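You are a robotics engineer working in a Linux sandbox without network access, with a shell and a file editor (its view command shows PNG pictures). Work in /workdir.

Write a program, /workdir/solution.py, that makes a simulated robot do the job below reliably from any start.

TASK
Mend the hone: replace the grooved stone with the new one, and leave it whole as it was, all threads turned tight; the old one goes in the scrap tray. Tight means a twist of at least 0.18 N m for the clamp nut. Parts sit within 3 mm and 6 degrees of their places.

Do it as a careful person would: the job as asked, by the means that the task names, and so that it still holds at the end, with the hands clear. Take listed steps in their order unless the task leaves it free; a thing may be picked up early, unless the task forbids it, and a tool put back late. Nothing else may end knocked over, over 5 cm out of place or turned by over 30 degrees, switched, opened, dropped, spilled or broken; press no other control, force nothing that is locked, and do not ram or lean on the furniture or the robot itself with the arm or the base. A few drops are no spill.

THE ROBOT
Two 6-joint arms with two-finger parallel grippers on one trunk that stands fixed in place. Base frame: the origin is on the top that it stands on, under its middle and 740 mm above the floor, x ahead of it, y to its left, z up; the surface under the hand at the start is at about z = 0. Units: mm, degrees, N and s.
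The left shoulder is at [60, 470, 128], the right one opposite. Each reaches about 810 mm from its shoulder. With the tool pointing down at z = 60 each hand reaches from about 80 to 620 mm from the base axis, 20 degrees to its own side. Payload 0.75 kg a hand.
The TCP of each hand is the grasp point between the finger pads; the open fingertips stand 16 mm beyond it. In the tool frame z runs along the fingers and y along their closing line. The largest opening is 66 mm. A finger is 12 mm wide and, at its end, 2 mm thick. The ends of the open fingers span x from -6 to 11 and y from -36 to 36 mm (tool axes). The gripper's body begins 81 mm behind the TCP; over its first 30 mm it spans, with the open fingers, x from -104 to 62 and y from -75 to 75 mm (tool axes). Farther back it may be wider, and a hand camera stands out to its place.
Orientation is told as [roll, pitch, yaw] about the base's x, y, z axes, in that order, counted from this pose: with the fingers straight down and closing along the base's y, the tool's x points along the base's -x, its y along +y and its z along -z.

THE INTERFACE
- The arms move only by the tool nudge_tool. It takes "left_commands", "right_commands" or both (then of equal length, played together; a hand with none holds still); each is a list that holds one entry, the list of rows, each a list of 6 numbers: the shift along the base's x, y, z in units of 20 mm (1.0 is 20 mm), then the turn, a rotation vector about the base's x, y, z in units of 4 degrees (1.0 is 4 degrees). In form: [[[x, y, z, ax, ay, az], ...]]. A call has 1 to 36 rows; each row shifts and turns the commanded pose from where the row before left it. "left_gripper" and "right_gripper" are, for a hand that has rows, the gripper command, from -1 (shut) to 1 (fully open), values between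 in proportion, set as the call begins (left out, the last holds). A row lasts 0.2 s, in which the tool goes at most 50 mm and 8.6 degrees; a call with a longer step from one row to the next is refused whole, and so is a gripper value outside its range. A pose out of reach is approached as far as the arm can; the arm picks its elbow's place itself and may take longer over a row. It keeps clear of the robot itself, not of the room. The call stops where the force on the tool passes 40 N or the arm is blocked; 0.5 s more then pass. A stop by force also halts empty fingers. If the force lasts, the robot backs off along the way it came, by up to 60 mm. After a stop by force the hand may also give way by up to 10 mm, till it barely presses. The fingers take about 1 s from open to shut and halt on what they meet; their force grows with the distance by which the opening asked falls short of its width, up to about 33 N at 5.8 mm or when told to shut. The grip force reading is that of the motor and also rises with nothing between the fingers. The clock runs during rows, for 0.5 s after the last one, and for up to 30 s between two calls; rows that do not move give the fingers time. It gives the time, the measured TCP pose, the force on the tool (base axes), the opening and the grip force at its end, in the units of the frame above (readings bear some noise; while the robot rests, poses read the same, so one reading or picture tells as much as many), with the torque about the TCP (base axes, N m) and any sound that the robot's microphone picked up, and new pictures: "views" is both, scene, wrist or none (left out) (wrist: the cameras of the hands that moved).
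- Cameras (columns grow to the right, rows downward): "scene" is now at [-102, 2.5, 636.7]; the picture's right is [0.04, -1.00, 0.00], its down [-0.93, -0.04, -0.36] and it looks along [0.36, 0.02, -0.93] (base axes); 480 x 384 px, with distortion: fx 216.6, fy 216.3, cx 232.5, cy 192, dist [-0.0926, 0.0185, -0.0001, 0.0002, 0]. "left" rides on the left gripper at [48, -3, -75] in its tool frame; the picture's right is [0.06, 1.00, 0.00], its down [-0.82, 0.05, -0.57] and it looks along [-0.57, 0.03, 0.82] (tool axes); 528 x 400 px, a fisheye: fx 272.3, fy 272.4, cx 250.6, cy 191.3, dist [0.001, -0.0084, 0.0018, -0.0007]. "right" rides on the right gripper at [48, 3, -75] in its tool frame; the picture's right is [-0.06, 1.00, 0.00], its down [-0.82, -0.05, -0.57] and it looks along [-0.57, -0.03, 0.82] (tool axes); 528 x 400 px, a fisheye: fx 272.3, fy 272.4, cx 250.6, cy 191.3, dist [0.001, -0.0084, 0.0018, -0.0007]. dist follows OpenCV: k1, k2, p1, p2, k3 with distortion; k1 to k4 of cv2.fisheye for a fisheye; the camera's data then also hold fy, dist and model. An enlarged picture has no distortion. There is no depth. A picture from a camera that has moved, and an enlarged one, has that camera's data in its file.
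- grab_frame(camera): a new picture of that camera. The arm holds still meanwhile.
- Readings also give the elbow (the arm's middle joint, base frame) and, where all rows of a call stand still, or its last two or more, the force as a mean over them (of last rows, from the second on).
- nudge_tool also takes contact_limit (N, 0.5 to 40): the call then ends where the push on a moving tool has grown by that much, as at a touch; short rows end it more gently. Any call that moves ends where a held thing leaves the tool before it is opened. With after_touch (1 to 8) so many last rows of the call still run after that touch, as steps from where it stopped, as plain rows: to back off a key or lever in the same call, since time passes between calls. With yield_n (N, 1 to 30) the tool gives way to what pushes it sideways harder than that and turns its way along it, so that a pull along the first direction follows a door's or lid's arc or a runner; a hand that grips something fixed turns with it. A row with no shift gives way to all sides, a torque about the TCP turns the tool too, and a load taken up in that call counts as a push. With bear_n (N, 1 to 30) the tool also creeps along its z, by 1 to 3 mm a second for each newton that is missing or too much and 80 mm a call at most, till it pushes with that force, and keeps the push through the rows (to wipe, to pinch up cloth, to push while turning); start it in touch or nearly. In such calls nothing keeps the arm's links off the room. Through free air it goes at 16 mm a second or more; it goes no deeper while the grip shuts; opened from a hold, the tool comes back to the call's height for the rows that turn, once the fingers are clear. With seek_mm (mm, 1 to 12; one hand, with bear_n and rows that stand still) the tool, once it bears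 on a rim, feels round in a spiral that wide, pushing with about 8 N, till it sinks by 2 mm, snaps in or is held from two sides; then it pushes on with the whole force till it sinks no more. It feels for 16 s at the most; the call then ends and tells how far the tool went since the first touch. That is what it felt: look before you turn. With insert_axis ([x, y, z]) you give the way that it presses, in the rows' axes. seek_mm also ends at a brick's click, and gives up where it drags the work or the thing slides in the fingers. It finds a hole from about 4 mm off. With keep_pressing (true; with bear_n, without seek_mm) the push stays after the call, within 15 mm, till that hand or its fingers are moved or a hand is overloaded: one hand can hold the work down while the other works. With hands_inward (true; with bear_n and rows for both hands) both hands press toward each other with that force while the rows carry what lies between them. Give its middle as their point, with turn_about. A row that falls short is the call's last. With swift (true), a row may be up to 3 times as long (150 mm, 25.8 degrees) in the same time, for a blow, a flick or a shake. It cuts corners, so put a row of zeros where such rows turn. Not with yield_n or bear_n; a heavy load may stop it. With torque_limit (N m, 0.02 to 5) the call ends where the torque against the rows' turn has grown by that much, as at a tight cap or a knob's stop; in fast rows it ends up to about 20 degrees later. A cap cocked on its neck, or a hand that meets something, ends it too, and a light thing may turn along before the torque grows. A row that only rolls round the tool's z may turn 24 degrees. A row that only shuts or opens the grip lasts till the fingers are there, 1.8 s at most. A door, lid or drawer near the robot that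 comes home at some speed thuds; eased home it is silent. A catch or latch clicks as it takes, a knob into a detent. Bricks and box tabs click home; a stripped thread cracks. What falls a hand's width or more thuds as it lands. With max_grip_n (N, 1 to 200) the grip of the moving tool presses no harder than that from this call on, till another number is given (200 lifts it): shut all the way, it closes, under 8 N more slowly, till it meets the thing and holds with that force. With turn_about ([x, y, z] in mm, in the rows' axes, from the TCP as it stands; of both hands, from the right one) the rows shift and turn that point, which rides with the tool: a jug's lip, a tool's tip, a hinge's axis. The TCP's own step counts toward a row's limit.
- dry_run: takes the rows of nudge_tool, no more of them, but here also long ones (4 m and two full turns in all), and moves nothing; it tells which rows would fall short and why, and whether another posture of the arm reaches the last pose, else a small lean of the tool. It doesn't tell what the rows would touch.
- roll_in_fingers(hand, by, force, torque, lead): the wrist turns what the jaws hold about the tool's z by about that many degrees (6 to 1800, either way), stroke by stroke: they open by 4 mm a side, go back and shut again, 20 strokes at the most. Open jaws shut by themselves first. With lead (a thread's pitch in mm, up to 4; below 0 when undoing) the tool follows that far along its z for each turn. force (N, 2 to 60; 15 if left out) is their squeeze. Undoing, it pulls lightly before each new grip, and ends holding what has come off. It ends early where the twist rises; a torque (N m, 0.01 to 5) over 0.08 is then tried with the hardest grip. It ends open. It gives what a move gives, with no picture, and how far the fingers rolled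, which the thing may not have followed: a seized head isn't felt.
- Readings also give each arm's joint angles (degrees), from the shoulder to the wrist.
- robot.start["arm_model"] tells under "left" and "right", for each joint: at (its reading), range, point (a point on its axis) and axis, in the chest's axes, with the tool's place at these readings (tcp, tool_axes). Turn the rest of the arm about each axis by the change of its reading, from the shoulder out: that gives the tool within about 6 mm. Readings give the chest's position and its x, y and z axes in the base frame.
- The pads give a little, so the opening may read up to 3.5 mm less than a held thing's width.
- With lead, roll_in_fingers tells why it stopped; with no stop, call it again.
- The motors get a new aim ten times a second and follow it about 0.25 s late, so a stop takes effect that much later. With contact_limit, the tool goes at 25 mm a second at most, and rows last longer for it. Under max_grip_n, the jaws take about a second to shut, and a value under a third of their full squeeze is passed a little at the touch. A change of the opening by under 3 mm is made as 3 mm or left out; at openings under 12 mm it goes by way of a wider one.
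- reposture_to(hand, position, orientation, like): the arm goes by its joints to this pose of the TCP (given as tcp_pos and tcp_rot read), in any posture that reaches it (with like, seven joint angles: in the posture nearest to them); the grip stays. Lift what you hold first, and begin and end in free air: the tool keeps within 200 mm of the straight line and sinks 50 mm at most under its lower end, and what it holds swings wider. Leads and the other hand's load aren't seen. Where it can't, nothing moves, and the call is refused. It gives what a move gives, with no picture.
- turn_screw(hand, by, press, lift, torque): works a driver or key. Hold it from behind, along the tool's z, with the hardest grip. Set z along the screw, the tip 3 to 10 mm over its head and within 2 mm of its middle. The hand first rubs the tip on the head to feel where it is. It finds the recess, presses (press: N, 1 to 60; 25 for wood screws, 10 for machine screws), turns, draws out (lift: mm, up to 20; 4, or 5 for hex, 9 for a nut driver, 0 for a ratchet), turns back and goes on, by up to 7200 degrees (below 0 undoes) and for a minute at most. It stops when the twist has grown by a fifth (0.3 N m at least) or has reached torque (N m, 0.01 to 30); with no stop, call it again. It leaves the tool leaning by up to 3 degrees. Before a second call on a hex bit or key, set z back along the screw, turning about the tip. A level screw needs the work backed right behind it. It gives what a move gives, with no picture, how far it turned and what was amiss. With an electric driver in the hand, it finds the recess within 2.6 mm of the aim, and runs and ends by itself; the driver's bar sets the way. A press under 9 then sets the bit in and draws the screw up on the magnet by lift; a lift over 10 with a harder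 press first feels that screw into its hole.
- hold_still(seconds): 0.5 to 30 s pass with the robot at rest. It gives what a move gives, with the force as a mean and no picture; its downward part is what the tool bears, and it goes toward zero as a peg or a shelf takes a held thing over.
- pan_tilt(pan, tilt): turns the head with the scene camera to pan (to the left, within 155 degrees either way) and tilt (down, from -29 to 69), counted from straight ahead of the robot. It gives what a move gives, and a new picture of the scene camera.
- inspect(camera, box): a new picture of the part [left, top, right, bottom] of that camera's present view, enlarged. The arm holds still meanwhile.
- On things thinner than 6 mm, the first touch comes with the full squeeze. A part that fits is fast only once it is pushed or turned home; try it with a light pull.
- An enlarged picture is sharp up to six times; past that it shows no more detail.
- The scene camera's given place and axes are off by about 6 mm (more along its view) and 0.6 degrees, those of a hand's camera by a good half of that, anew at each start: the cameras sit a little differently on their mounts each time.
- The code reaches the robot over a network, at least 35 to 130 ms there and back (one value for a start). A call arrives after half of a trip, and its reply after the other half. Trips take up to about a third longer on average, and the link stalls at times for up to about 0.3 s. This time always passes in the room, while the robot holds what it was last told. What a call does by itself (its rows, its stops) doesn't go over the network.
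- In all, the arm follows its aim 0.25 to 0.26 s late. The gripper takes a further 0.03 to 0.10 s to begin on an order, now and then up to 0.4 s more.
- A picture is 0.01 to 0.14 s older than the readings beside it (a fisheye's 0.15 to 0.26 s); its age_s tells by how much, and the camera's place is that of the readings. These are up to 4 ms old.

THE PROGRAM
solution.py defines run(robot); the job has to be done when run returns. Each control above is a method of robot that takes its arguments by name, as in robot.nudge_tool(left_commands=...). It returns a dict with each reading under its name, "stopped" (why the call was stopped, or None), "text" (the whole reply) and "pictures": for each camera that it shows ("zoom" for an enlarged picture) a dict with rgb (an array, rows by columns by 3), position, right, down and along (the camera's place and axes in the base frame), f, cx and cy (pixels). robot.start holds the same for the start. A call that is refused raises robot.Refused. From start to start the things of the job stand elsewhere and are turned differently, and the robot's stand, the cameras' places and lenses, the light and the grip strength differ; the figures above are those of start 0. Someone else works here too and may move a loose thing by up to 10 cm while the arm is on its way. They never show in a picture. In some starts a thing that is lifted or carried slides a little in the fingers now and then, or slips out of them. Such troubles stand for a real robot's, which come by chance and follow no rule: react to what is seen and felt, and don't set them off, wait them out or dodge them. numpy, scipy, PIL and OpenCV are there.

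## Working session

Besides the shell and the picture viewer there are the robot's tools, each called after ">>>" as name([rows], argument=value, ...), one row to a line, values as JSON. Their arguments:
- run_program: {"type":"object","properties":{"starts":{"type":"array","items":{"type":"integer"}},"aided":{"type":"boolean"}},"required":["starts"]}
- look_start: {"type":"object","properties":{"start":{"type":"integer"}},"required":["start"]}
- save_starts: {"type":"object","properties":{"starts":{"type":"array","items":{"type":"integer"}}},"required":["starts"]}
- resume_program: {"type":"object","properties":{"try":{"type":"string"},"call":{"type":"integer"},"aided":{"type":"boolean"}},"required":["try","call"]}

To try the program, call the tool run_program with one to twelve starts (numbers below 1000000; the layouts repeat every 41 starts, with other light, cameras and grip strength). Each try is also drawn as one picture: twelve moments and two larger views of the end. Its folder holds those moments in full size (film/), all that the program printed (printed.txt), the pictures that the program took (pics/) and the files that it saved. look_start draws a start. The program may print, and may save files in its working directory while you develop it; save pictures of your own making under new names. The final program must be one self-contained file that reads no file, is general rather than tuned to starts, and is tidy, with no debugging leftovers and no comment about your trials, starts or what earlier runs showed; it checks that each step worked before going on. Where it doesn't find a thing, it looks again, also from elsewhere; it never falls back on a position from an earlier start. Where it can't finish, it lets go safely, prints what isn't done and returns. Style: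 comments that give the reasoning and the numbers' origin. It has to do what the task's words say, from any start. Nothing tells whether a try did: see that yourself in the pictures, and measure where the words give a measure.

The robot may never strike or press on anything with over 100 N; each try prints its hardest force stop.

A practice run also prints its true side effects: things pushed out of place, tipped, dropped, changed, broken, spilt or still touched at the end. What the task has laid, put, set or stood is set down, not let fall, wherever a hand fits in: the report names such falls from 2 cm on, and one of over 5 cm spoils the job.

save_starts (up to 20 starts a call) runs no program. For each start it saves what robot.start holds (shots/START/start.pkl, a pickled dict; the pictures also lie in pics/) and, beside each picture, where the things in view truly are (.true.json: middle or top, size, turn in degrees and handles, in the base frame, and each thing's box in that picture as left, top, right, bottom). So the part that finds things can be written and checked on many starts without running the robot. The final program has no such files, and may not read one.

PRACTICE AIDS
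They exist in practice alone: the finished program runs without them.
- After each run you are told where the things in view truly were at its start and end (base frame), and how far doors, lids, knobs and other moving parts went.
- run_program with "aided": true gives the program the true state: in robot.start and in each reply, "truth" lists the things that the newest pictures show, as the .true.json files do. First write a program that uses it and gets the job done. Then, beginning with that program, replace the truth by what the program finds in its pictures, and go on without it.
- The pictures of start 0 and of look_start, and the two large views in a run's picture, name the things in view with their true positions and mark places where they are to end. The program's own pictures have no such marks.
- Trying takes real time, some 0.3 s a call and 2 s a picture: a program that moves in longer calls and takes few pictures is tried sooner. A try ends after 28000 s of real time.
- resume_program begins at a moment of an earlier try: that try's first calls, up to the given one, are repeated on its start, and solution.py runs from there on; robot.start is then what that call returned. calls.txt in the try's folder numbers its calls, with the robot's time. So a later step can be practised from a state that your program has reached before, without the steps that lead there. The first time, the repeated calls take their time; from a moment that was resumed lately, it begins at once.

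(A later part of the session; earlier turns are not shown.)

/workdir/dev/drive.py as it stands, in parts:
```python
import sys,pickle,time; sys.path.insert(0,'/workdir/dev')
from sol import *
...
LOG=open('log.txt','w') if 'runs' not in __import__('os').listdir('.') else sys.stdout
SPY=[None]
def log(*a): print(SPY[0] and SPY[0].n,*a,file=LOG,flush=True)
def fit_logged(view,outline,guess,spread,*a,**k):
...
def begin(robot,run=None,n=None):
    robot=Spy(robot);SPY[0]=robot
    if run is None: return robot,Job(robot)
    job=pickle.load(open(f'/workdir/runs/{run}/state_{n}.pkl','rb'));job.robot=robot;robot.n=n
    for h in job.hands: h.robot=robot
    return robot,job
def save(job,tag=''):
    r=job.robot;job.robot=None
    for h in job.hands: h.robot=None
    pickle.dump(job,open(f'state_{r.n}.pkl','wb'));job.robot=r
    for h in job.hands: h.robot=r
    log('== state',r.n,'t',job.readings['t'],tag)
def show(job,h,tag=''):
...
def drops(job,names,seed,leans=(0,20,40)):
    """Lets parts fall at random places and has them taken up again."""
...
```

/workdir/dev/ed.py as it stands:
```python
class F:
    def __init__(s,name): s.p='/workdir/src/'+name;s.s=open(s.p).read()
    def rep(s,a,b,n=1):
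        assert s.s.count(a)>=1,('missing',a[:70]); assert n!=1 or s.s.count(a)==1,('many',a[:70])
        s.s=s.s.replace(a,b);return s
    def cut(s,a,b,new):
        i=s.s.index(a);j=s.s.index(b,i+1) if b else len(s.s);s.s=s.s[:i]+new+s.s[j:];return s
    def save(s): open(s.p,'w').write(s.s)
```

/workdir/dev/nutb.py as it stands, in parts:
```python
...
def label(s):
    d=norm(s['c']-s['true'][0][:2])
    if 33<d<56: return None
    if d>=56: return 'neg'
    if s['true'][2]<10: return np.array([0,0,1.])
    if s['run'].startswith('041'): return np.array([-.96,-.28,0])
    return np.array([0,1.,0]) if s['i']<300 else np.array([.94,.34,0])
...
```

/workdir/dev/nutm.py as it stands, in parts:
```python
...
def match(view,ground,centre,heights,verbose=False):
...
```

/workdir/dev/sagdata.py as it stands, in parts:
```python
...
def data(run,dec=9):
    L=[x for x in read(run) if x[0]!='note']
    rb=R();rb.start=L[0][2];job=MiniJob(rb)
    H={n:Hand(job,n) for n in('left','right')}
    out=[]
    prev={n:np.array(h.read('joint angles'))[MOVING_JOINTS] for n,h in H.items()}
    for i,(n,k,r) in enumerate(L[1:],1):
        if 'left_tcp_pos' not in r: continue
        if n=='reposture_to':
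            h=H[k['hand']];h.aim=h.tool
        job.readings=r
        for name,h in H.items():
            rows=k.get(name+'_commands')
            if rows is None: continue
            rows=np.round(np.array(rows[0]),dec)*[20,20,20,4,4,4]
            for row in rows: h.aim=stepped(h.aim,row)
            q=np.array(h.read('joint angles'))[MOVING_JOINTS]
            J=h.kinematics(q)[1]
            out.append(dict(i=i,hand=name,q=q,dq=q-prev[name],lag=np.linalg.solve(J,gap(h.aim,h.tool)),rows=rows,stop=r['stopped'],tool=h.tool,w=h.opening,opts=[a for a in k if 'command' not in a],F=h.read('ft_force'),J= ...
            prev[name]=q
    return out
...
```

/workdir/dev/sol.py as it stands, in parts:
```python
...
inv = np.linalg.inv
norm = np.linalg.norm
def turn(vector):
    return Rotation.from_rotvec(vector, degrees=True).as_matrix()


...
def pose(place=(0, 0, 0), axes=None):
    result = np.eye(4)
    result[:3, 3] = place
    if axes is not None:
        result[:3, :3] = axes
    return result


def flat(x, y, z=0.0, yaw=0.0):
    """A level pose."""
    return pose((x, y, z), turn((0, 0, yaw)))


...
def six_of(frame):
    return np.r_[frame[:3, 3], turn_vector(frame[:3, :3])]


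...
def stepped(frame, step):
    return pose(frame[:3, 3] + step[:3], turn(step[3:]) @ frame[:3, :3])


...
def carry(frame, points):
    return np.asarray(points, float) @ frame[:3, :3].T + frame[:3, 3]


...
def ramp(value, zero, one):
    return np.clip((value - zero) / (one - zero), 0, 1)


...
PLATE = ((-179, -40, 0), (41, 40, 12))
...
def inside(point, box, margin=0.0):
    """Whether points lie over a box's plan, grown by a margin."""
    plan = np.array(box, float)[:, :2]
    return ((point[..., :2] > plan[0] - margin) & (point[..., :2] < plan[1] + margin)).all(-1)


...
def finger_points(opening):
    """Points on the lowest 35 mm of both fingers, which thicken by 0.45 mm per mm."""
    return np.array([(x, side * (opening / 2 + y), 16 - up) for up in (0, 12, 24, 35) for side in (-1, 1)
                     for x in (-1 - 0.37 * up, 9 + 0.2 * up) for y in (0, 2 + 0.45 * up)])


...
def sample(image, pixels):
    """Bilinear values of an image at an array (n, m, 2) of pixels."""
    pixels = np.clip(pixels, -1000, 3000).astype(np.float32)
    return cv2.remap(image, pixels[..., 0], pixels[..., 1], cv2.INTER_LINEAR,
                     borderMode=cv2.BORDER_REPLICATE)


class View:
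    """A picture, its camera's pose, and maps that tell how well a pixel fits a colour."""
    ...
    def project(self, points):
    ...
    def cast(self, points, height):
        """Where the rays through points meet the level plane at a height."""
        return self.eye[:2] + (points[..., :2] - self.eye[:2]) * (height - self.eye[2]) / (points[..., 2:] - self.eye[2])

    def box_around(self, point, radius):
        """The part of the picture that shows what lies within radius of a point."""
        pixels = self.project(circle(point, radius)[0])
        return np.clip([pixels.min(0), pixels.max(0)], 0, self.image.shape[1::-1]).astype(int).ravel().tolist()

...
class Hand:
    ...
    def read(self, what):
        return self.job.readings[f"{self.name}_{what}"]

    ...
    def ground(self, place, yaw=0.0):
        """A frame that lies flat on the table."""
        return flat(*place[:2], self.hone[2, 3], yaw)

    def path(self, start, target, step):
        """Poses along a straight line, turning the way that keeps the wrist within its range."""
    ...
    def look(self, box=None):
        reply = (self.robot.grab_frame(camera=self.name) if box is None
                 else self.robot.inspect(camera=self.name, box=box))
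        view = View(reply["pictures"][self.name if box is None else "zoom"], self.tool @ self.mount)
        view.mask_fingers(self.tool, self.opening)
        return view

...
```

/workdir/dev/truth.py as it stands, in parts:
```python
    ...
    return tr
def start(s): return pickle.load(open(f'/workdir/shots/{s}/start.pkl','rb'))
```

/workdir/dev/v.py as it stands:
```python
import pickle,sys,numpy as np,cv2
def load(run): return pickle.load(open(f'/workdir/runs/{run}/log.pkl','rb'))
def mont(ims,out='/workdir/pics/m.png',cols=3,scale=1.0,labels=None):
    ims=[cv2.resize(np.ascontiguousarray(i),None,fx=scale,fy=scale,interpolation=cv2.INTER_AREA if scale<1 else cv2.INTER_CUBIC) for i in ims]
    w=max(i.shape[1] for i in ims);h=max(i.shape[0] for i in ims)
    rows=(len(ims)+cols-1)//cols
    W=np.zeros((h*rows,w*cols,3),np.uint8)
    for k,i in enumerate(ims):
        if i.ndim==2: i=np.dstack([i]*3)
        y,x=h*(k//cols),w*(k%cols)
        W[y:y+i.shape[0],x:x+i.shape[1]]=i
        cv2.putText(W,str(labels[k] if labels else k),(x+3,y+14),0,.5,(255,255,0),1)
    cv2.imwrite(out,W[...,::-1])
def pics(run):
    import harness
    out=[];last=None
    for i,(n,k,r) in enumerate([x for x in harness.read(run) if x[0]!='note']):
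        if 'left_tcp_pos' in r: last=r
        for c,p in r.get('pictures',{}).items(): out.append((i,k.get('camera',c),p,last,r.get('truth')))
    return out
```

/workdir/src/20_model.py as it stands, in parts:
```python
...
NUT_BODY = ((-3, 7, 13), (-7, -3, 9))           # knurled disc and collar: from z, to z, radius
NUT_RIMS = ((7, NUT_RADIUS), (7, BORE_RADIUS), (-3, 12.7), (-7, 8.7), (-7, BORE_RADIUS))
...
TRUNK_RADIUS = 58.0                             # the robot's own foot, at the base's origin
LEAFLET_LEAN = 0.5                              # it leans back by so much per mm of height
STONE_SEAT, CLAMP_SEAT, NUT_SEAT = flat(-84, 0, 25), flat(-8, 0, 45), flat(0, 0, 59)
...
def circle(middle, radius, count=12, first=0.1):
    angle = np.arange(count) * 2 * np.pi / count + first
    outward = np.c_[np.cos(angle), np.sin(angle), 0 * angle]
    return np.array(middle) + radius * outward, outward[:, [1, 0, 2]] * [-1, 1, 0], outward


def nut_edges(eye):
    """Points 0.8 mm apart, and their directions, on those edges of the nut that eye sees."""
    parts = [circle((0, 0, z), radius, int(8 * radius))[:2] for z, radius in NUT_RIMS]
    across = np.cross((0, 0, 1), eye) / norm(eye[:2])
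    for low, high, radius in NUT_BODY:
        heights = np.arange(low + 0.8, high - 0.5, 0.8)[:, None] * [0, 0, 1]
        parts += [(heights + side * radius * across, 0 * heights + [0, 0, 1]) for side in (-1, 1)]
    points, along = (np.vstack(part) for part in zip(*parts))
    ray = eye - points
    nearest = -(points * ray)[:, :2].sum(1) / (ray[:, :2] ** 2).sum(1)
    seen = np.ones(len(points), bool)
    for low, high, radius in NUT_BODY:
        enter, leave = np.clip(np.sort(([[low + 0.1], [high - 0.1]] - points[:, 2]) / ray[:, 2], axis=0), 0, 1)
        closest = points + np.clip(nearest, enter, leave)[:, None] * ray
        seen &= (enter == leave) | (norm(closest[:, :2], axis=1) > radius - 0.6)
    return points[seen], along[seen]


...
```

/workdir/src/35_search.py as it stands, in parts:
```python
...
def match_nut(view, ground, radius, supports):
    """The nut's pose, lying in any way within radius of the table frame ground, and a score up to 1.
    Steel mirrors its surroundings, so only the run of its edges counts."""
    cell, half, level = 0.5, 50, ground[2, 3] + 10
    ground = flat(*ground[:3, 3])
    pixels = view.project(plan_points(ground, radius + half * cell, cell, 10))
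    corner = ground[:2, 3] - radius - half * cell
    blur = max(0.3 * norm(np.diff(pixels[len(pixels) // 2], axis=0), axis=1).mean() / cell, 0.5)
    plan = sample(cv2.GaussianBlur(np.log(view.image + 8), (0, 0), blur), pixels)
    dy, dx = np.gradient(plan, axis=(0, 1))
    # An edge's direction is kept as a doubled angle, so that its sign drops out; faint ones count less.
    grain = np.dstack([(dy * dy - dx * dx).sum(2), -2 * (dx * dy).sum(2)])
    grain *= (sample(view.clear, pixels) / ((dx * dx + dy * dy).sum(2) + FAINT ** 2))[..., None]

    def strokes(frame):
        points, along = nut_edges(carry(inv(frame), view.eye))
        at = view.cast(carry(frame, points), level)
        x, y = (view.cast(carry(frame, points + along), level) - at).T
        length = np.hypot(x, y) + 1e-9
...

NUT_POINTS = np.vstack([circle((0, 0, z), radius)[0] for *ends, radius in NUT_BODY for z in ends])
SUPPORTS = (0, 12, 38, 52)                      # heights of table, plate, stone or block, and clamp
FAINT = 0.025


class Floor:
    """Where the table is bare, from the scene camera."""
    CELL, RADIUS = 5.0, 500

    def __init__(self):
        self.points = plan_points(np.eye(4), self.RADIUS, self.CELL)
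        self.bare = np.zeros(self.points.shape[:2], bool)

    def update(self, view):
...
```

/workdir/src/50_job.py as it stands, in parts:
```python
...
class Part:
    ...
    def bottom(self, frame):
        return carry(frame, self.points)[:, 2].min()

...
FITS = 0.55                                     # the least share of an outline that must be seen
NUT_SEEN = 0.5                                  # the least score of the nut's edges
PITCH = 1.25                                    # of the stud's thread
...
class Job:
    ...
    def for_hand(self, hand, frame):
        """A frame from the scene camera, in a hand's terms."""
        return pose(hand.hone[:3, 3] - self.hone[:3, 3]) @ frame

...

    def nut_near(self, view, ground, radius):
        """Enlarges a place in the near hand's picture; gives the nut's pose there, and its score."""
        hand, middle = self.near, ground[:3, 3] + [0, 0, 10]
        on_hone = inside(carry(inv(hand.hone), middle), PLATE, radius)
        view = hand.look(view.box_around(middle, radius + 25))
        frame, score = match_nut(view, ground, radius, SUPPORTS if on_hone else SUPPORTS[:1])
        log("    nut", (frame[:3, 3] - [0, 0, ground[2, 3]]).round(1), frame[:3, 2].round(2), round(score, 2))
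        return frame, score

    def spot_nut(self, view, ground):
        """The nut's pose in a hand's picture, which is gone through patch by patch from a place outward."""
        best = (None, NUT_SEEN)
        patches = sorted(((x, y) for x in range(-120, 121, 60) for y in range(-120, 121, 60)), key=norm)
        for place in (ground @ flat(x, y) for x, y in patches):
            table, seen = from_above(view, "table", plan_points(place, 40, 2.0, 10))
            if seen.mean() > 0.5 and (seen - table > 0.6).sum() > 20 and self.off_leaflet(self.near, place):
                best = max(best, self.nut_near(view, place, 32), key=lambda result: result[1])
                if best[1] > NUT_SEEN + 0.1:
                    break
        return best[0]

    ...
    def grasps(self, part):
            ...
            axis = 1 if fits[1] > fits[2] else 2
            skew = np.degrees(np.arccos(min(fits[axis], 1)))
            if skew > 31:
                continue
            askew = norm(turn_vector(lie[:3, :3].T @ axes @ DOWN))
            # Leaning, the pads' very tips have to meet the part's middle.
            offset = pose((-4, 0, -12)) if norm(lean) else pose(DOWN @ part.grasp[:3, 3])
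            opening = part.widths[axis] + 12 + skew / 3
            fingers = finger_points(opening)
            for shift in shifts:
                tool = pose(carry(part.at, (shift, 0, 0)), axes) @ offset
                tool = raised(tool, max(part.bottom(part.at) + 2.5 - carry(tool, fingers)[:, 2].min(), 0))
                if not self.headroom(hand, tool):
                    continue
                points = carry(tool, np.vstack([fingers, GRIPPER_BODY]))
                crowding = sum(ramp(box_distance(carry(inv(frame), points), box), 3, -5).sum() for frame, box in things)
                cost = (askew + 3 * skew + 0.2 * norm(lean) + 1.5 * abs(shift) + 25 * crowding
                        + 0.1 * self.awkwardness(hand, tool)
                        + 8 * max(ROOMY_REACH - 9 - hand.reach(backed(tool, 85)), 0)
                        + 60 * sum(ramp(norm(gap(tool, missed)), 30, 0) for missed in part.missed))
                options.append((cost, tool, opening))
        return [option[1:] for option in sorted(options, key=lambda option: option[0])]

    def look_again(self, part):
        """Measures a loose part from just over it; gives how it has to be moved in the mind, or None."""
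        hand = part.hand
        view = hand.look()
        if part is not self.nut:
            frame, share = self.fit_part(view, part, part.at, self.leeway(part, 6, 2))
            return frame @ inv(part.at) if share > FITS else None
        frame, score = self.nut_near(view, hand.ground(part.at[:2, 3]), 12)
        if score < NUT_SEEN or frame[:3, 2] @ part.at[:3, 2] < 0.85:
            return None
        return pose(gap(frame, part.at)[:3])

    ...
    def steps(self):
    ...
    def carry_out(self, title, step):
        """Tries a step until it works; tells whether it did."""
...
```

```bash
cd /workdir/dev && cat > /tmp/e5.py <<'EOF'
import sys,re; sys.path.insert(0,'/workdir/dev')
from ed import F
f=F('20_model.py')
f.cut('def nut_edges(eye):','''    ray = eye - points''','''def nut_edges(eye):
    """Points on those of the nut's edges that eye sees, their directions and their weights.
    The knurl's flutes count a little; a weight below 0 marks a face where no edge belongs."""
    parts = [circle((0, 0, z), radius, int(8 * radius))[:2] + (1,) for z, radius in NUT_RIMS]
    for z, radius in ((7, 7.5), (7, 8.9), (7, 10.3), (-3, 11), (-7, 7)):
        facing = max(np.sign(z) * (eye[2] - z) / norm(eye), 0)
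        parts.append(circle((0, 0, z), radius, int(4 * radius))[:2] + (-0.5 * facing,))
    for (low, high, radius), lines in zip(NUT_BODY, (13, 2)):
        heights = np.arange(low + 0.8, high - 0.5, 0.8)[:, None] * [0, 0, 1]
        for k, angle in enumerate(np.arctan2(eye[1], eye[0]) + np.linspace(-np.pi / 2, np.pi / 2, lines)):
            outward = np.array([np.cos(angle), np.sin(angle), 0])
            weight = 0.6 * outward @ eye / norm(eye) if 0 < k < lines - 1 else 1
            parts.append((heights + radius * outward, 0 * heights + [0, 0, 1], weight))
    points, along = (np.vstack([part[k] for part in parts]) for k in (0, 1))
    weights = np.concatenate([np.full(len(part[0]), part[2]) for part in parts])
''')
f.rep('return points[seen], along[seen]\n','return points[seen], along[seen], weights[seen]\n')
f.rep('''def nut_edges(eye):''','''NUT_POINTS = np.vstack([circle((0, 0, z), radius)[0] for *ends, radius in NUT_BODY for z in ends])


def nut_edges(eye):''')
f.rep('''LEAFLET_LEAN =''','''SUPPORTS = (0, 12, 38, 52)                      # heights of table, plate, stone or block, and clamp
LEAFLET_LEAN =''')
f.save()
f=F('35_search.py')
f.cut('''    # An edge's direction is kept''','class Floor:','''    # An edge's direction is kept as a doubled angle, so that its sign drops out. A change of
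    # 2.5 per cent from cell to cell counts as half an edge.
    strength = (dx * dx + dy * dy).sum(2)
    grain = np.dstack([(dy * dy - dx * dx).sum(2), -2 * (dx * dy).sum(2), strength])
    grain *= (sample(view.clear, pixels) / (strength + 0.025 ** 2))[..., None]

    def strokes(frame):
        """The cells of the nut's edges, and two sets of weights: for edges along their main direction
        and across it. Any long straight edge fits the first set, but not the second."""
        points, along, weights = nut_edges(carry(inv(frame), view.eye))
        at = view.cast(carry(frame, points), level)
        run = (view.cast(carry(frame, points + along), level) - at) @ [1, 1j]
        doubled, length = np.exp(2j * np.angle(run)), np.maximum(weights, 0) * np.abs(run)
        shares = length * (1 + np.outer([1, -1], np.cos(np.angle(doubled / (length @ doubled))))) / 2
        shares /= 0.45 * shares.sum(1, keepdims=True) + 55      # a pose that explains more edges wins
        blank = np.minimum(weights, 0) / length.sum() + 0 * shares
        return (at - corner) / cell, np.dstack([shares * doubled.real, shares * doubled.imag, blank])

    def score(frame):
        cells, weights = strokes(frame)
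        return np.sort((sample(grain, cells[None]) * weights).sum((1, 2))) @ [0.7, 0.3]

    matches, soft = [], cv2.GaussianBlur(grain, (0, 0), 1.2)
    for tilt in np.arange(0, 181, 15):
        unlikely = 0.08 * (tilt % 90 > 0)       # unless something props it up, it lies on a face or its rim
        for yaw in np.arange(0, 360, 15 / max(np.sin(np.radians(tilt)), 1 / 24)):
            axes = turn((0, 0, yaw)) @ turn((0, tilt, 0))
            for support in supports:
                height = ground[2, 3] + support - (NUT_POINTS @ axes[2]).min()
                cells, weights = strokes(pose((*view.cast(ground[:3, 3] + [0, 0, 10], height), height), axes))
                column, row = np.clip(np.rint(cells - radius / cell), 0, 2 * half).astype(int).T
                kernel = np.zeros((2 * half + 1, 2 * half + 1, 3), np.float32)
                np.add.at(kernel, (row, column), weights.mean(0))
                _, value, _, where = cv2.minMaxLoc(cv2.matchTemplate(soft, kernel, cv2.TM_CCORR))
                middle = np.r_[corner + (np.array(where) + half) * cell, level]
                matches.append((value - unlikely, unlikely, pose((*view.cast(middle, height), height), axes)))
    results = []
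    for _, unlikely, frame in sorted(matches, key=lambda match: -match[0])[:10]:
        moves = np.diag([0.4, 0.4, 0, 0, 0, 4])[[0, 1, 2, 5]]
        moves[2, :3] = (frame[:3, 3] - view.eye) / 100
        for move in np.vstack([moves] * 4 + [moves / 2] * 2):
            frame = max((stepped(frame, way * move) for way in (0, -1, 1)), key=score)
        results.append((frame, score(frame) - unlikely))
    return max(results, key=lambda result: result[1])


''')
f.save()
f=F('50_job.py')
f.rep('NUT_SEEN = 0.5                                  # the least score of the nut\'s edges','NUT_SEEN = 0.42                                 # the nut\'s edges score 0.45 to 0.9, other things under 0.4')
f.save()
EOF
python3 /tmp/e5.py; sh ../build.sh; cat > t14.py <<'EOF'
from nutb import *
def two(s):
    l=label(s);view=View(s['p']);near=norm(view.eye-np.r_[s['c'],10])<150
    on=abs(s['c'][0]-95)<70 and s['c'][1]>-120
    f,sc=match_nut(view,flat(*s['c'],0),16 if near else 32,SUPPORTS if on else [0])
    return s['i'],round(float(sc),2),None if isinstance(l,str) else round(float(f[:3,2]@l),2)
from multiprocessing import Pool
cv2.setNumThreads(1);t=time.time()
with Pool(2) as p: R=p.map(two,[s for s in S if label(s) is not None and s['i']<440])
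print(time.time()-t,R)
job=pickle.load(open('/workdir/runs/044_start0/state_182.pkl','rb'));h=job.near
print(six_of(job.for_hand(h,job.tray)),six_of(h.hone),six_of(job.hone),h.slant)
EOF
OMP_NUM_THREADS=1 OPENBLAS_NUM_THREADS=1 python3 t14.py
```

```text
82.24401140213013 [(268, 0.54, 1.0), (271, 0.65, 1.0), (274, 0.7, 1.0), (277, 0.6, 1.0), (280, 0.66, 1.0), (283, 0.48, 1.0), (286, 0.65, 1.0), (289, 0.77, 1.0), (292, 0.44, 1.0), (159, 0.76, 1.0), (164, 0.71, 1.0), (188, 0.2, None), (193, 0.27, None), (196, 0.22, None), (197, 0.26, None), (198, 0.33, None), (199, 0.66, 1.0), (202, 0.68, 0.99), (207, 0.61, 1.0), (219, 0.68, 1.0), (224, 0.59, 1.0), (260, 0.72, 1.0), (265, 0.75, 1.0), (297, 0.77, 1.0), (302, 0.69, 1.0), (330, 0.3, None), (336, 0.24, None), (339, 0.33, None), (342, 0.28, None), (349, 0.23, None), (352, 0.25, None), (353, 0.21, None), (354, 0.63, 1.0), (355, 0.31, None), (358, 0.26, None), (359, 0.16, None), (360, 0.27, None), (361, 0.25, None), (362, 0.08, None), (363, 0.11, None), (364, 0.76, 1.0), (365, 0.72, 1.0), (370, 0.81, 1.0), (373, 0.51, 1.0), (374, 0.26, None), (375, 0.32, None), (376, 0.12, None), (377, 0.18, None), (378, 0.24, None), (379, 0.25, None), (380, 0.13, None), (381, 0.45, None), (382, 0.11, None), (383, 0.19, None), (384, 0.23, None), (387, 0.3, None), (392, 0.42, None), (408, 0.33, None), (413, 0.36, None), (416, 0.3, None), (421, 0.32, None), (424, 0.27, None), (430, 0.37, None), (433, 0.28, None), (438, 0.12, None)]
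[  14.65257562 -234.25873332    1.47592446    0.            0.
   84.        ] [ 94.65257562 -58.25873332   1.47592446   0.           0.
 -88.14538333] [102. -60.   0.  -0.  -0. -90.] [-0.51924179  0.33023214  0.        ]
```

```bash
cd /workdir/dev && cat > t13.py <<'EOF'
from nutb import *
import v
ims=[];L=[]
for i in (381,392,430,413):
    s=[s for s in S if s['i']==i][0];view=View(s['p']);near=norm(view.eye-np.r_[s['c'],10])<150
    f,sc=match_nut(view,flat(*s['c'],0),16 if near else 32,SUPPORTS)
    im=s['p']['rgb'].copy();p,a,w=nut_edges(carry(inv(f),view.eye))
    for u in view.project(carry(f,p[w==1])): cv2.circle(im,tuple(int(round(x)) for x in u),1,(255,255,0),-1)
    c=view.project(f[:3,3]).astype(int);im=cv2.copyMakeBorder(im,160,160,160,160,0)[c[1]:c[1]+320,c[0]:c[0]+320];ims.append(im);L.append('%d %.2f z%.0f'%(i,sc,f[2,3]))
v.mont(ims,cols=4,labels=L)
EOF
python3 t13.py
```

```text
(no output)
```

View /workdir/pics/m.png

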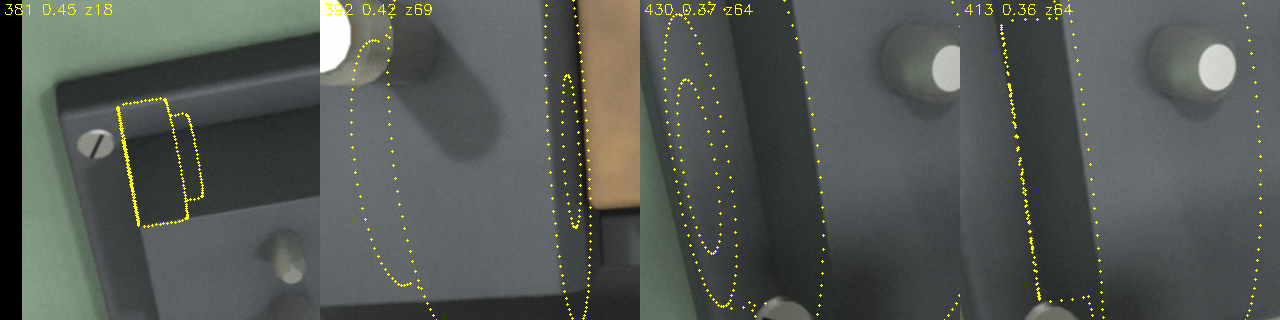

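```bash
cd /workdir/dev && cat > /tmp/e6.py <<'EOF'
import sys,re; sys.path.insert(0,'/workdir/dev')
from ed import F
f=F('35_search.py')
f.rep('''        results.append((frame, score(frame) - unlikely))
''','''        pixels = view.project(carry(frame, 0.7 * NUT_POINTS))[None]
        light = sample(view.maps["steel"] + view.maps["table"], pixels).mean()
        results.append((frame, (score(frame) - unlikely) * ramp(light, -0.4, 0.25)))
''')
f.save()
f=F('50_job.py')
f.cut('    def nut_near(','    def spot_nut(','''    def nut_near(self, view, ground, radius, supports):
        """Enlarges a place in the near hand's picture; gives the nut's pose there, and its score."""
        view = self.near.look(view.box_around(ground[:3, 3] + [0, 0, 10], radius + 25))
        frame, score = match_nut(view, ground, radius, supports)
        log("    nut", (frame[:3, 3] - [0, 0, self.near.hone[2, 3]]).round(1), frame[:3, 2].round(2), round(score, 2))
        return frame, score

''')
f.rep('''                best = max(best, self.nut_near(view, place, 32), key=lambda result: result[1])
''','''                on_hone = inside(carry(inv(self.near.hone), place[:3, 3]), PLATE, 45)
                best = max(best, self.nut_near(view, place, 32, SUPPORTS if on_hone else (0,)), key=lambda result: result[1])
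''')
f.rep('''self.nut_near(view, hand.ground(part.at[:2, 3]), 12)''','''self.nut_near(view, flat(*part.at[:2, 3], part.bottom(part.at)), 14, (-7, 0, 7))''')
f.rep('''            fingers = finger_points(opening)
''','''            fingers = np.vstack([finger_points(width) for width in np.linspace(part.widths[axis] + 2, opening, 3)])
''')
f.rep('25 * crowding','12 * crowding')
f.save()
EOF
python3 /tmp/e6.py; sh ../build.sh; sed -i "s/s\['i'\]<440/s['i'] in (268,283,292,373,224,381,392,430)/" t14.py; OMP_NUM_THREADS=1 python3 t14.py | head -1
python3 - <<'EOF'
s=open('drive.py').read()
s=s.replace("def log(*a): print(SPY[0] and SPY[0].n,*a,file=LOG,flush=True)","T0=time.time()\ndef log(*a): print(SPY[0] and SPY[0].n,*a,file=LOG,flush=True)")
s=s.replace("log('== state',r.n,'t',job.readings['t'],tag)","log('== state',r.n,'t',job.readings['t'],tag,'wall %.0f'%(time.time()-T0))")
s+='''
def droptest(robot,count=3):
    robot,job=begin(robot);seed=int(abs(robot.start['left_tcp_pos'][0])*10)
    kind=seed%4;steps=job.steps()
    if not job.carry_out(*steps[0]): return
    if kind==3:
        drops(job,['new']*(count+2),seed);return
    job.carry_out(*steps[1])
    if kind==2: job.carry_out(*steps[2])
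    drops(job,['nut']*count if kind<2 else ['clamp','old','clamp','old'][:count+1],seed)
'''
open('drive.py','w').write(s)
import pickle
print({s:int(abs(pickle.load(open(f'/workdir/shots/{s}/start.pkl','rb'))['left_tcp_pos'][0])*10)%4 for s in range(41)})
EOF
printf "import sys; sys.path.insert(0,'/workdir/dev')\nfrom drive import *\ndef run(robot): droptest(robot)\n" > ../solution.py
```

```text
11.972490310668945 [(268, 0.54, 1.0), (283, 0.48, 1.0), (292, 0.44, 1.0), (224, 0.59, 1.0), (373, 0.51, 1.0), (381, 0.35, None), (392, 0.42, None), (430, 0.37, None)]
{0: 0, 1: 0, 2: 1, 3: 3, 4: 1, 5: 2, 6: 2, 7: 0, 8: 1, 9: 3, 10: 1, 11: 0, 12: 3, 13: 0, 14: 0, 15: 1, 16: 1, 17: 1, 18: 0, 19: 1, 20: 3, 21: 2, 22: 1, 23: 3, 24: 3, 25: 3, 26: 3, 27: 1, 28: 0, 29: 3, 30: 3, 31: 3, 32: 0, 33: 0, 34: 1, 35: 1, 36: 3, 37: 2, 38: 3, 39: 2, 40: 2}
```

>>> run_program(starts=[1,2,4,7,8,10,5,6,21,3,9,23], aided=true)

```text
start 1: the program ran to its end; ended at 355 s after 488 calls; force stops 0; side effects: none; picture: runs/045_start1/film.png
truly, at the start (base frame, mm): new stone middle [201.0, 296.0, 13.0], turned -12.0 degrees; stone clamp middle [145.0, -1.0, 45.0], turned -90.0 degrees; clamp nut middle [145.0, -9.0, 59.0], turned -90.0 degrees; grooved stone middle [145.0, 75.0, 25.0], turned -90.0 degrees; tray top [56.0, -178.0, 4.0], turned -70.0 degrees; honing leaflet middle [416.0, 19.0, 133.0], turned -74.0 degrees; scrap tray middle [56.0, -178.0, 13.0], turned -70.0 degrees
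truly, at the end (base frame, mm): new stone middle [201.0, 296.0, 13.0], turned -12.0 degrees; stone clamp middle [145.0, -1.0, 45.0], turned -90.0 degrees; clamp nut middle [199.0, 108.0, 7.0], turned 138.0 degrees; grooved stone middle [145.0, 75.0, 25.0], turned -90.0 degrees; tray top [56.0, -178.0, 4.0], turned -70.0 degrees; honing leaflet middle [416.0, 19.0, 133.0], turned -74.0 degrees; scrap tray middle [56.0, -178.0, 13.0], turned -70.0 degrees
take: the nut lies out of the hand's reach 171
take: the fingers do not get down beside the nut 211
take: the nut lies out of the hand's reach 257
take: the nut lies out of the hand's reach 303
take: the nut lies out of the hand's reach 349
take: the nut lies out of the hand's reach 395
take: the nut lies out of the hand's reach 441
take: the nut lies out of the hand's reach 487
125 nut hone fell ([199.0, 108.0, 7.0], 0) FAILED 360 calls, tilt 0

start 2: the program ran to its end; ended at 671 s after 401 calls; force stops 0; side effects: none; picture: runs/045_start2/film.png
truly, at the start (base frame, mm): new stone middle [91.0, 258.0, 13.0], turned -166.0 degrees; stone clamp middle [145.0, -1.0, 45.0], turned -90.0 degrees; clamp nut middle [145.0, -9.0, 59.0], turned -90.0 degrees; grooved stone middle [145.0, 75.0, 25.0], turned -90.0 degrees; tray top [229.0, -163.0, 4.0], turned -78.0 degrees; honing leaflet middle [430.0, 189.0, 133.0], turned -80.0 degrees; scrap tray middle [229.0, -163.0, 13.0], turned -78.0 degrees
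truly, at the end (base frame, mm): new stone middle [91.0, 258.0, 13.0], turned -166.0 degrees; stone clamp middle [145.0, -1.0, 45.0], turned -90.0 degrees; clamp nut middle [280.0, -3.0, 7.0], turned -78.0 degrees; grooved stone middle [145.0, 75.0, 25.0], turned -90.0 degrees; tray top [229.0, -163.0, 4.0], turned -78.0 degrees; scrap tray middle [229.0, -163.0, 13.0], turned -78.0 degrees; honing leaflet middle [430.0, 189.0, 133.0], turned -80.0 degrees
134 nut table fell ([80.0, -216.0, 13.0], 90) ok 73 calls, tilt 0
251 nut hone fell ([133.0, -27.0, 59.0], 0) ok 21 calls, tilt 0
316 nut table fell ([139.0, -249.0, 13.0], 90) ok 66 calls, tilt 0

start 4: the program ran to its end; ended at 483 s after 302 calls; force stops 0; side effects: none; picture: runs/045_start4/film.png
truly, at the start (base frame, mm): new stone middle [274.0, -413.0, 13.0], turned -154.0 degrees; stone clamp middle [155.0, 1.0, 45.0], turned 90.0 degrees; clamp nut middle [155.0, 9.0, 59.0], turned 90.0 degrees; grooved stone middle [155.0, -75.0, 25.0], turned 90.0 degrees; tray top [50.0, 192.0, 4.0], turned 82.0 degrees; scrap tray middle [50.0, 192.0, 13.0], turned 82.0 degrees
truly, at the end (base frame, mm): new stone middle [274.0, -413.0, 13.0], turned -154.0 degrees; stone clamp middle [155.0, 1.0, 45.0], turned 90.0 degrees; clamp nut middle [285.0, 25.0, 7.0], turned -112.0 degrees; grooved stone middle [155.0, -75.0, 25.0], turned 90.0 degrees; tray top [50.0, 192.0, 4.0], turned 82.0 degrees; scrap tray middle [50.0, 192.0, 13.0], turned 82.0 degrees; largest rawhide disc middle [435.0, 380.0, 7.0], turned 101.0 degrees
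125 nut table fell ([198.0, 229.0, 7.0], 0) ok 23 calls, tilt 0
194 nut table fell ([144.0, 228.0, 7.0], 0) ok 21 calls, tilt 0
262 nut table fell ([119.0, 98.0, 7.0], 0) ok 21 calls, tilt 0

start 7: the program ran to its end; ended at 1425 s after 656 calls; force stops 1, the hardest at 43 N; side effects: none; picture: runs/045_start7/film.png
truly, at the start (base frame, mm): new stone middle [205.0, 342.0, 13.0], turned 82.0 degrees; stone clamp middle [145.0, -1.0, 45.0], turned -90.0 degrees; clamp nut middle [145.0, -9.0, 59.0], turned -90.0 degrees; grooved stone middle [145.0, 75.0, 25.0], turned -90.0 degrees; tray top [108.0, -214.0, 4.0], turned -120.0 degrees; honing leaflet middle [382.0, 42.0, 133.0], turned -79.0 degrees; scrap tray middle [108.0, -214.0, 13.0], turned -120.0 degrees
truly, at the end (base frame, mm): new stone middle [205.0, 342.0, 13.0], turned 82.0 degrees; stone clamp middle [146.0, -1.0, 45.0], turned -94.0 degrees; clamp nut middle [88.0, -22.0, 7.0], turned 145.0 degrees; grooved stone middle [146.0, 76.0, 25.0], turned -90.0 degrees; tray top [108.0, -214.0, 4.0], turned -120.0 degrees; scrap tray middle [108.0, -214.0, 13.0], turned -120.0 degrees; honing leaflet middle [382.0, 42.0, 133.0], turned -79.0 degrees; largest rawhide disc middle [-135.0, -380.0, 7.0], turned -79.0 degrees
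119 nut table fell ([81.0, -190.0, 17.0], 90) ok 125 calls, tilt 0
take: the hand does not get over the nut 342
take: the hand does not get over the nut 390
take: the hand does not get over the nut 441
take: the hand does not get over the nut 483
take: the hand does not get over the nut 525
take: the hand does not get over the nut 574
  [613] stopped: stopped in row 5 (right hand): the force on the tool passed its limit at 43 N (the readings are from after the stop); the commanded pose is now the measured one
take: the right arm was stopped (stopped in row 5 (right hand): the force on the tool passed its limit at 43 N (the readings are from after the stop); the commanded pose is now the measured one) 614
take: the hand does not get over the nut 655
287 nut hone fell ([88.0, -22.0, 7.0], 180) FAILED 366 calls, tilt 180

start 8: the program ran to its end; ended at 1882 s after 685 calls; force stops 0; side effects: hn nut on the floor; picture: runs/045_start8/film.png
truly, at the start (base frame, mm): new stone middle [10.0, 279.0, 13.0], turned 66.0 degrees; stone clamp middle [95.0, -51.0, 45.0], turned -90.0 degrees; clamp nut middle [95.0, -59.0, 59.0], turned -90.0 degrees; grooved stone middle [95.0, 25.0, 25.0], turned -90.0 degrees; tray top [171.0, -273.0, 4.0], turned -72.0 degrees; honing leaflet middle [341.0, 73.0, 133.0], turned -97.0 degrees; scrap tray middle [171.0, -273.0, 13.0], turned -72.0 degrees
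truly, at the end (base frame, mm): new stone middle [10.0, 279.0, 13.0], turned 66.0 degrees; stone clamp middle [95.0, -51.0, 45.0], turned -90.0 degrees; clamp nut middle [-785.0, -244.0, -727.0], turned -168.0 degrees; grooved stone middle [95.0, 25.0, 25.0], turned -90.0 degrees; tray top [171.0, -273.0, 4.0], turned -72.0 degrees; scrap tray middle [171.0, -273.0, 13.0], turned -72.0 degrees; largest rawhide disc middle [-185.0, -430.0, 7.0], turned -79.0 degrees; honing leaflet middle [341.0, 73.0, 133.0], turned -97.0 degrees; middling rawhide disc middle [155.0, -700.0, 7.0], turned -90.0 degrees; wide brass plate middle [65.0, -700.0, 4.0], turned -90.0 degrees
take: the nut is not to be found 249
take: the nut is not to be found 311
take: the nut is not to be found 373
take: the nut is not to be found 435
take: the nut is not to be found 497
take: the nut is not to be found 560
take: the nut is not to be found 623
take: the nut is not to be found 684
185 nut table fell ([-785.0, -244.0, -727.0], 90) FAILED 496 calls, tilt 90

start 10: the program ran to its end; ended at 819 s after 494 calls; force stops 0; side effects: none; picture: runs/045_start10/film.png
truly, at the start (base frame, mm): new stone middle [112.0, 291.0, 13.0], turned 114.0 degrees; stone clamp middle [95.0, -1.0, 45.0], turned -90.0 degrees; clamp nut middle [95.0, -9.0, 59.0], turned -90.0 degrees; grooved stone middle [95.0, 75.0, 25.0], turned -90.0 degrees; tray top [6.0, -175.0, 4.0], turned -64.0 degrees; middling rawhide disc middle [155.0, -650.0, 7.0], turned -90.0 degrees; honing leaflet middle [381.0, 36.0, 133.0], turned -84.0 degrees; wide brass plate middle [65.0, -650.0, 4.0], turned -90.0 degrees
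truly, at the end (base frame, mm): new stone middle [112.0, 291.0, 13.0], turned 114.0 degrees; stone clamp middle [136.0, -126.0, 7.0], turned -113.0 degrees; clamp nut middle [178.0, -219.0, 7.0], turned -14.0 degrees; grooved stone middle [95.0, 75.0, 25.0], turned -90.0 degrees; tray top [6.0, -175.0, 4.0], turned -64.0 degrees; scrap tray middle [6.0, -175.0, 13.0], turned -64.0 degrees; honing leaflet middle [381.0, 36.0, 133.0], turned -84.0 degrees; largest rawhide disc middle [-185.0, -380.0, 7.0], turned -79.0 degrees; middling rawhide disc middle [155.0, -650.0, 7.0], turned -90.0 degrees
159 nut table fell ([118.0, -145.0, 7.0], 180) ok 101 calls, tilt 0
304 nut table fell ([65.0, -71.0, 7.0], 180) ok 106 calls, tilt 0
453 nut table fell ([102.0, -188.0, 7.0], 0) ok 22 calls, tilt 1

start 5: the program ran to its end; ended at 375 s after 462 calls; force stops 0; side effects: none; picture: runs/045_start5/film.png
truly, at the start (base frame, mm): new stone middle [189.0, 319.0, 13.0], turned -133.0 degrees; stone clamp middle [145.0, -1.0, 45.0], turned -90.0 degrees; clamp nut middle [145.0, -9.0, 59.0], turned -90.0 degrees; grooved stone middle [145.0, 75.0, 25.0], turned -90.0 degrees; tray top [99.0, -198.0, 4.0], turned -95.0 degrees; honing leaflet middle [413.0, -68.0, 133.0], turned -104.0 degrees; scrap tray middle [99.0, -198.0, 13.0], turned -95.0 degrees
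truly, at the end (base frame, mm): new stone middle [189.0, 319.0, 13.0], turned -133.0 degrees; stone clamp middle [-42.0, -91.0, 7.0], turned 134.0 degrees; clamp nut middle [233.0, -69.0, 7.0], turned -152.0 degrees; grooved stone middle [145.0, 75.0, 25.0], turned -90.0 degrees; tray top [99.0, -198.0, 4.0], turned -95.0 degrees; scrap tray middle [99.0, -198.0, 13.0], turned -95.0 degrees; largest rawhide disc middle [-135.0, -380.0, 7.0], turned -79.0 degrees; honing leaflet middle [413.0, -68.0, 133.0], turned -104.0 degrees
take: the clamp lies out of the hand's reach 195
take: the clamp lies out of the hand's reach 240
take: the clamp lies out of the hand's reach 284
take: the clamp lies out of the hand's reach 328
take: the clamp lies out of the hand's reach 372
take: the clamp lies out of the hand's reach 416
take: the fingers do not get down beside the clamp 443
take: the fingers do not get down beside the clamp 456
145 clamp hone fell ([-63.0, -97.0, 7.0], 0) FAILED 309 calls, tilt 0

start 6: the program ran to its end; ended at 745 s after 472 calls; force stops 0; side effects: none; picture: runs/045_start6/film.png
truly, at the start (base frame, mm): new stone middle [143.0, -305.0, 13.0], turned 167.0 degrees; stone clamp middle [105.0, 51.0, 45.0], turned 90.0 degrees; clamp nut middle [105.0, 59.0, 59.0], turned 90.0 degrees; grooved stone middle [105.0, -25.0, 25.0], turned 90.0 degrees; tray top [34.0, 236.0, 4.0], turned 53.0 degrees; largest rawhide disc middle [385.0, 430.0, 7.0], turned 101.0 degrees; scrap tray middle [34.0, 236.0, 13.0], turned 53.0 degrees
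truly, at the end (base frame, mm): new stone middle [143.0, -305.0, 13.0], turned 167.0 degrees; stone clamp middle [216.0, 134.0, 7.0], turned 85.0 degrees; clamp nut middle [224.0, 40.0, 7.0], turned 124.0 degrees; grooved stone middle [258.0, 250.0, 13.0], turned 142.0 degrees; tray top [34.0, 236.0, 4.0], turned 53.0 degrees; largest rawhide disc middle [385.0, 430.0, 7.0], turned 101.0 degrees; scrap tray middle [34.0, 236.0, 13.0], turned 53.0 degrees
182 clamp tray fell ([45.0, 237.0, 11.0], 0) ok 21 calls, tilt 1
238 old table fell ([217.0, 277.0, 13.0], 180) ok 29 calls, tilt 179
  [303] stopped: stopped in row 7 (left hand): the held thing left the tool; the commanded pose is now the measured one
take: the left arm was stopped (stopped in row 7 (left hand): the held thing left the tool; the commanded pose is now the measured one) 304
331 clamp tray fell ([39.0, 216.0, 22.0], 16) ok 19 calls, tilt 15
393 old hone fell ([169.0, 47.0, 13.0], 0) ok 61 calls, tilt 0

start 21: the program ran to its end; ended at 571 s after 359 calls; force stops 0; side effects: none; picture: runs/045_start21/film.png
truly, at the start (base frame, mm): new stone middle [215.0, 270.0, 13.0], turned -85.0 degrees; stone clamp middle [145.0, -1.0, 45.0], turned -90.0 degrees; clamp nut middle [145.0, -9.0, 59.0], turned -90.0 degrees; grooved stone middle [145.0, 75.0, 25.0], turned -90.0 degrees; tray top [98.0, -166.0, 4.0], turned -87.0 degrees; honing leaflet middle [401.0, 100.0, 133.0], turned -80.0 degrees; scrap tray middle [98.0, -166.0, 13.0], turned -87.0 degrees
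truly, at the end (base frame, mm): new stone middle [215.0, 270.0, 13.0], turned -85.0 degrees; stone clamp middle [256.0, -27.0, 7.0], turned -31.0 degrees; clamp nut middle [235.0, -112.0, 7.0], turned 136.0 degrees; grooved stone middle [312.0, -222.0, 13.0], turned -62.0 degrees; tray top [97.0, -166.0, 4.0], turned -88.0 degrees; scrap tray middle [97.0, -166.0, 13.0], turned -88.0 degrees; honing leaflet middle [401.0, 100.0, 133.0], turned -80.0 degrees; middling rawhide disc middle [205.0, -650.0, 7.0], turned -90.0 degrees
147 clamp tray fell ([180.0, -272.0, 7.0], 0) ok 21 calls, tilt 1
202 old table fell ([186.0, -142.0, 13.0], 0) ok 20 calls, tilt 1
261 clamp hone fell ([108.0, -111.0, 22.0], 15) ok 22 calls, tilt 16
324 old table fell ([200.0, -196.0, 13.0], 0) ok 19 calls, tilt 1

start 3: the program ran to its end; ended at 556 s after 347 calls; force stops 0; side effects: none; picture: runs/045_start3/film.png
truly, at the start (base frame, mm): new stone middle [274.0, 232.0, 13.0], turned -76.0 degrees; stone clamp middle [145.0, -1.0, 45.0], turned -90.0 degrees; clamp nut middle [145.0, -9.0, 59.0], turned -90.0 degrees; grooved stone middle [145.0, 75.0, 25.0], turned -90.0 degrees; tray top [111.0, -247.0, 4.0], turned -80.0 degrees; honing leaflet middle [462.0, 52.0, 133.0], turned -87.0 degrees; scrap tray middle [111.0, -247.0, 13.0], turned -80.0 degrees
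truly, at the end (base frame, mm): new stone middle [276.0, 78.0, 13.0], turned -81.0 degrees; stone clamp middle [145.0, -1.0, 45.0], turned -90.0 degrees; clamp nut middle [145.0, -9.0, 59.0], turned -90.0 degrees; grooved stone middle [145.0, 75.0, 25.0], turned -90.0 degrees; tray top [111.0, -247.0, 4.0], turned -80.0 degrees; honing leaflet middle [462.0, 52.0, 133.0], turned -87.0 degrees; middling rawhide disc middle [205.0, -650.0, 7.0], turned -90.0 degrees; scrap tray middle [111.0, -247.0, 13.0], turned -80.0 degrees; wide brass plate middle [115.0, -650.0, 4.0], turned -90.0 degrees; steel spacer middle [25.0, -650.0, 4.0], turned -90.0 degrees; smallest rawhide disc middle [115.0, -740.0, 7.0], turned -90.0 degrees
48 new table fell ([140.0, 233.0, 13.0], 180) ok 21 calls, tilt 179
112 new hone fell ([117.0, 222.0, 13.0], 180) ok 23 calls, tilt 180
176 new hone fell ([145.0, 83.0, 59.0], 172) ok 19 calls, tilt 173
240 new hone fell ([88.0, 68.0, 41.0], 153) ok 21 calls, tilt 153
304 new table fell ([158.0, 227.0, 20.0], 174) ok 23 calls, tilt 174

start 9: the program ran to its end; ended at 754 s after 471 calls; force stops 0; side effects: none; picture: runs/045_start9/film.png
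truly, at the start (base frame, mm): new stone middle [120.0, 276.0, 13.0], turned -9.0 degrees; stone clamp middle [145.0, -1.0, 45.0], turned -90.0 degrees; clamp nut middle [145.0, -9.0, 59.0], turned -90.0 degrees; grooved stone middle [145.0, 75.0, 25.0], turned -90.0 degrees; tray top [147.0, -205.0, 4.0], turned -74.0 degrees; honing leaflet middle [414.0, 191.0, 133.0], turned -88.0 degrees; scrap tray middle [147.0, -205.0, 13.0], turned -74.0 degrees
truly, at the end (base frame, mm): new stone middle [21.0, 156.0, 13.0], turned -104.0 degrees; stone clamp middle [145.0, -1.0, 45.0], turned -90.0 degrees; clamp nut middle [145.0, -9.0, 59.0], turned -90.0 degrees; grooved stone middle [145.0, 75.0, 25.0], turned -90.0 degrees; tray top [147.0, -205.0, 4.0], turned -74.0 degrees; middling rawhide disc middle [205.0, -650.0, 7.0], turned -90.0 degrees; scrap tray middle [147.0, -205.0, 13.0], turned -74.0 degrees; wide brass plate middle [115.0, -650.0, 4.0], turned -90.0 degrees; honing leaflet middle [414.0, 191.0, 133.0], turned -88.0 degrees; steel spacer middle [25.0, -650.0, 4.0], turned -90.0 degrees; smallest rawhide disc middle [115.0, -740.0, 7.0], turned -90.0 degrees
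49 new hone fell ([251.0, 78.0, 13.0], 180) ok 22 calls, tilt 180
114 new hone fell ([69.0, 78.0, 18.0], 90) ok 63 calls, tilt 0
219 new hone fell ([207.0, 56.0, 13.0], 0) ok 65 calls, tilt 0
324 new table fell ([185.0, 236.0, 18.0], 90) ok 63 calls, tilt 0
428 new table fell ([114.0, 240.0, 13.0], 0) ok 24 calls, tilt 0

start 23: the program ran to its end; ended at 708 s after 413 calls; force stops 0; side effects: none; picture: runs/045_start23/film.png
truly, at the start (base frame, mm): new stone middle [164.0, 267.0, 13.0], turned -145.0 degrees; stone clamp middle [145.0, -1.0, 45.0], turned -90.0 degrees; clamp nut middle [145.0, -9.0, 59.0], turned -90.0 degrees; grooved stone middle [145.0, 75.0, 25.0], turned -90.0 degrees; tray top [88.0, -245.0, 4.0], turned -120.0 degrees; honing leaflet middle [345.0, -57.0, 133.0], turned -87.0 degrees; scrap tray middle [88.0, -245.0, 13.0], turned -120.0 degrees
truly, at the end (base frame, mm): new stone middle [27.0, 162.0, 13.0], turned 78.0 degrees; stone clamp middle [145.0, -1.0, 45.0], turned -90.0 degrees; clamp nut middle [145.0, -9.0, 59.0], turned -90.0 degrees; grooved stone middle [145.0, 75.0, 25.0], turned -90.0 degrees; tray top [88.0, -245.0, 4.0], turned -120.0 degrees; middling rawhide disc middle [205.0, -650.0, 7.0], turned -90.0 degrees; scrap tray middle [88.0, -245.0, 13.0], turned -120.0 degrees; wide brass plate middle [115.0, -650.0, 4.0], turned -90.0 degrees; honing leaflet middle [346.0, -57.0, 133.0], turned -87.0 degrees; steel spacer middle [25.0, -650.0, 4.0], turned -90.0 degrees; smallest rawhide disc middle [115.0, -740.0, 7.0], turned -90.0 degrees
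47 new table fell ([188.0, 259.0, 13.0], 0) ok 19 calls, tilt 1
108 new table fell ([130.0, 297.0, 13.0], 0) ok 20 calls, tilt 1
168 new hone fell ([189.0, 63.0, 47.0], 36) ok 61 calls, tilt 0
271 new hone fell ([103.0, -70.0, 18.0], 90) ok 61 calls, tilt 180
375 new table fell ([184.0, 264.0, 13.0], 180) ok 19 calls, tilt 180
```

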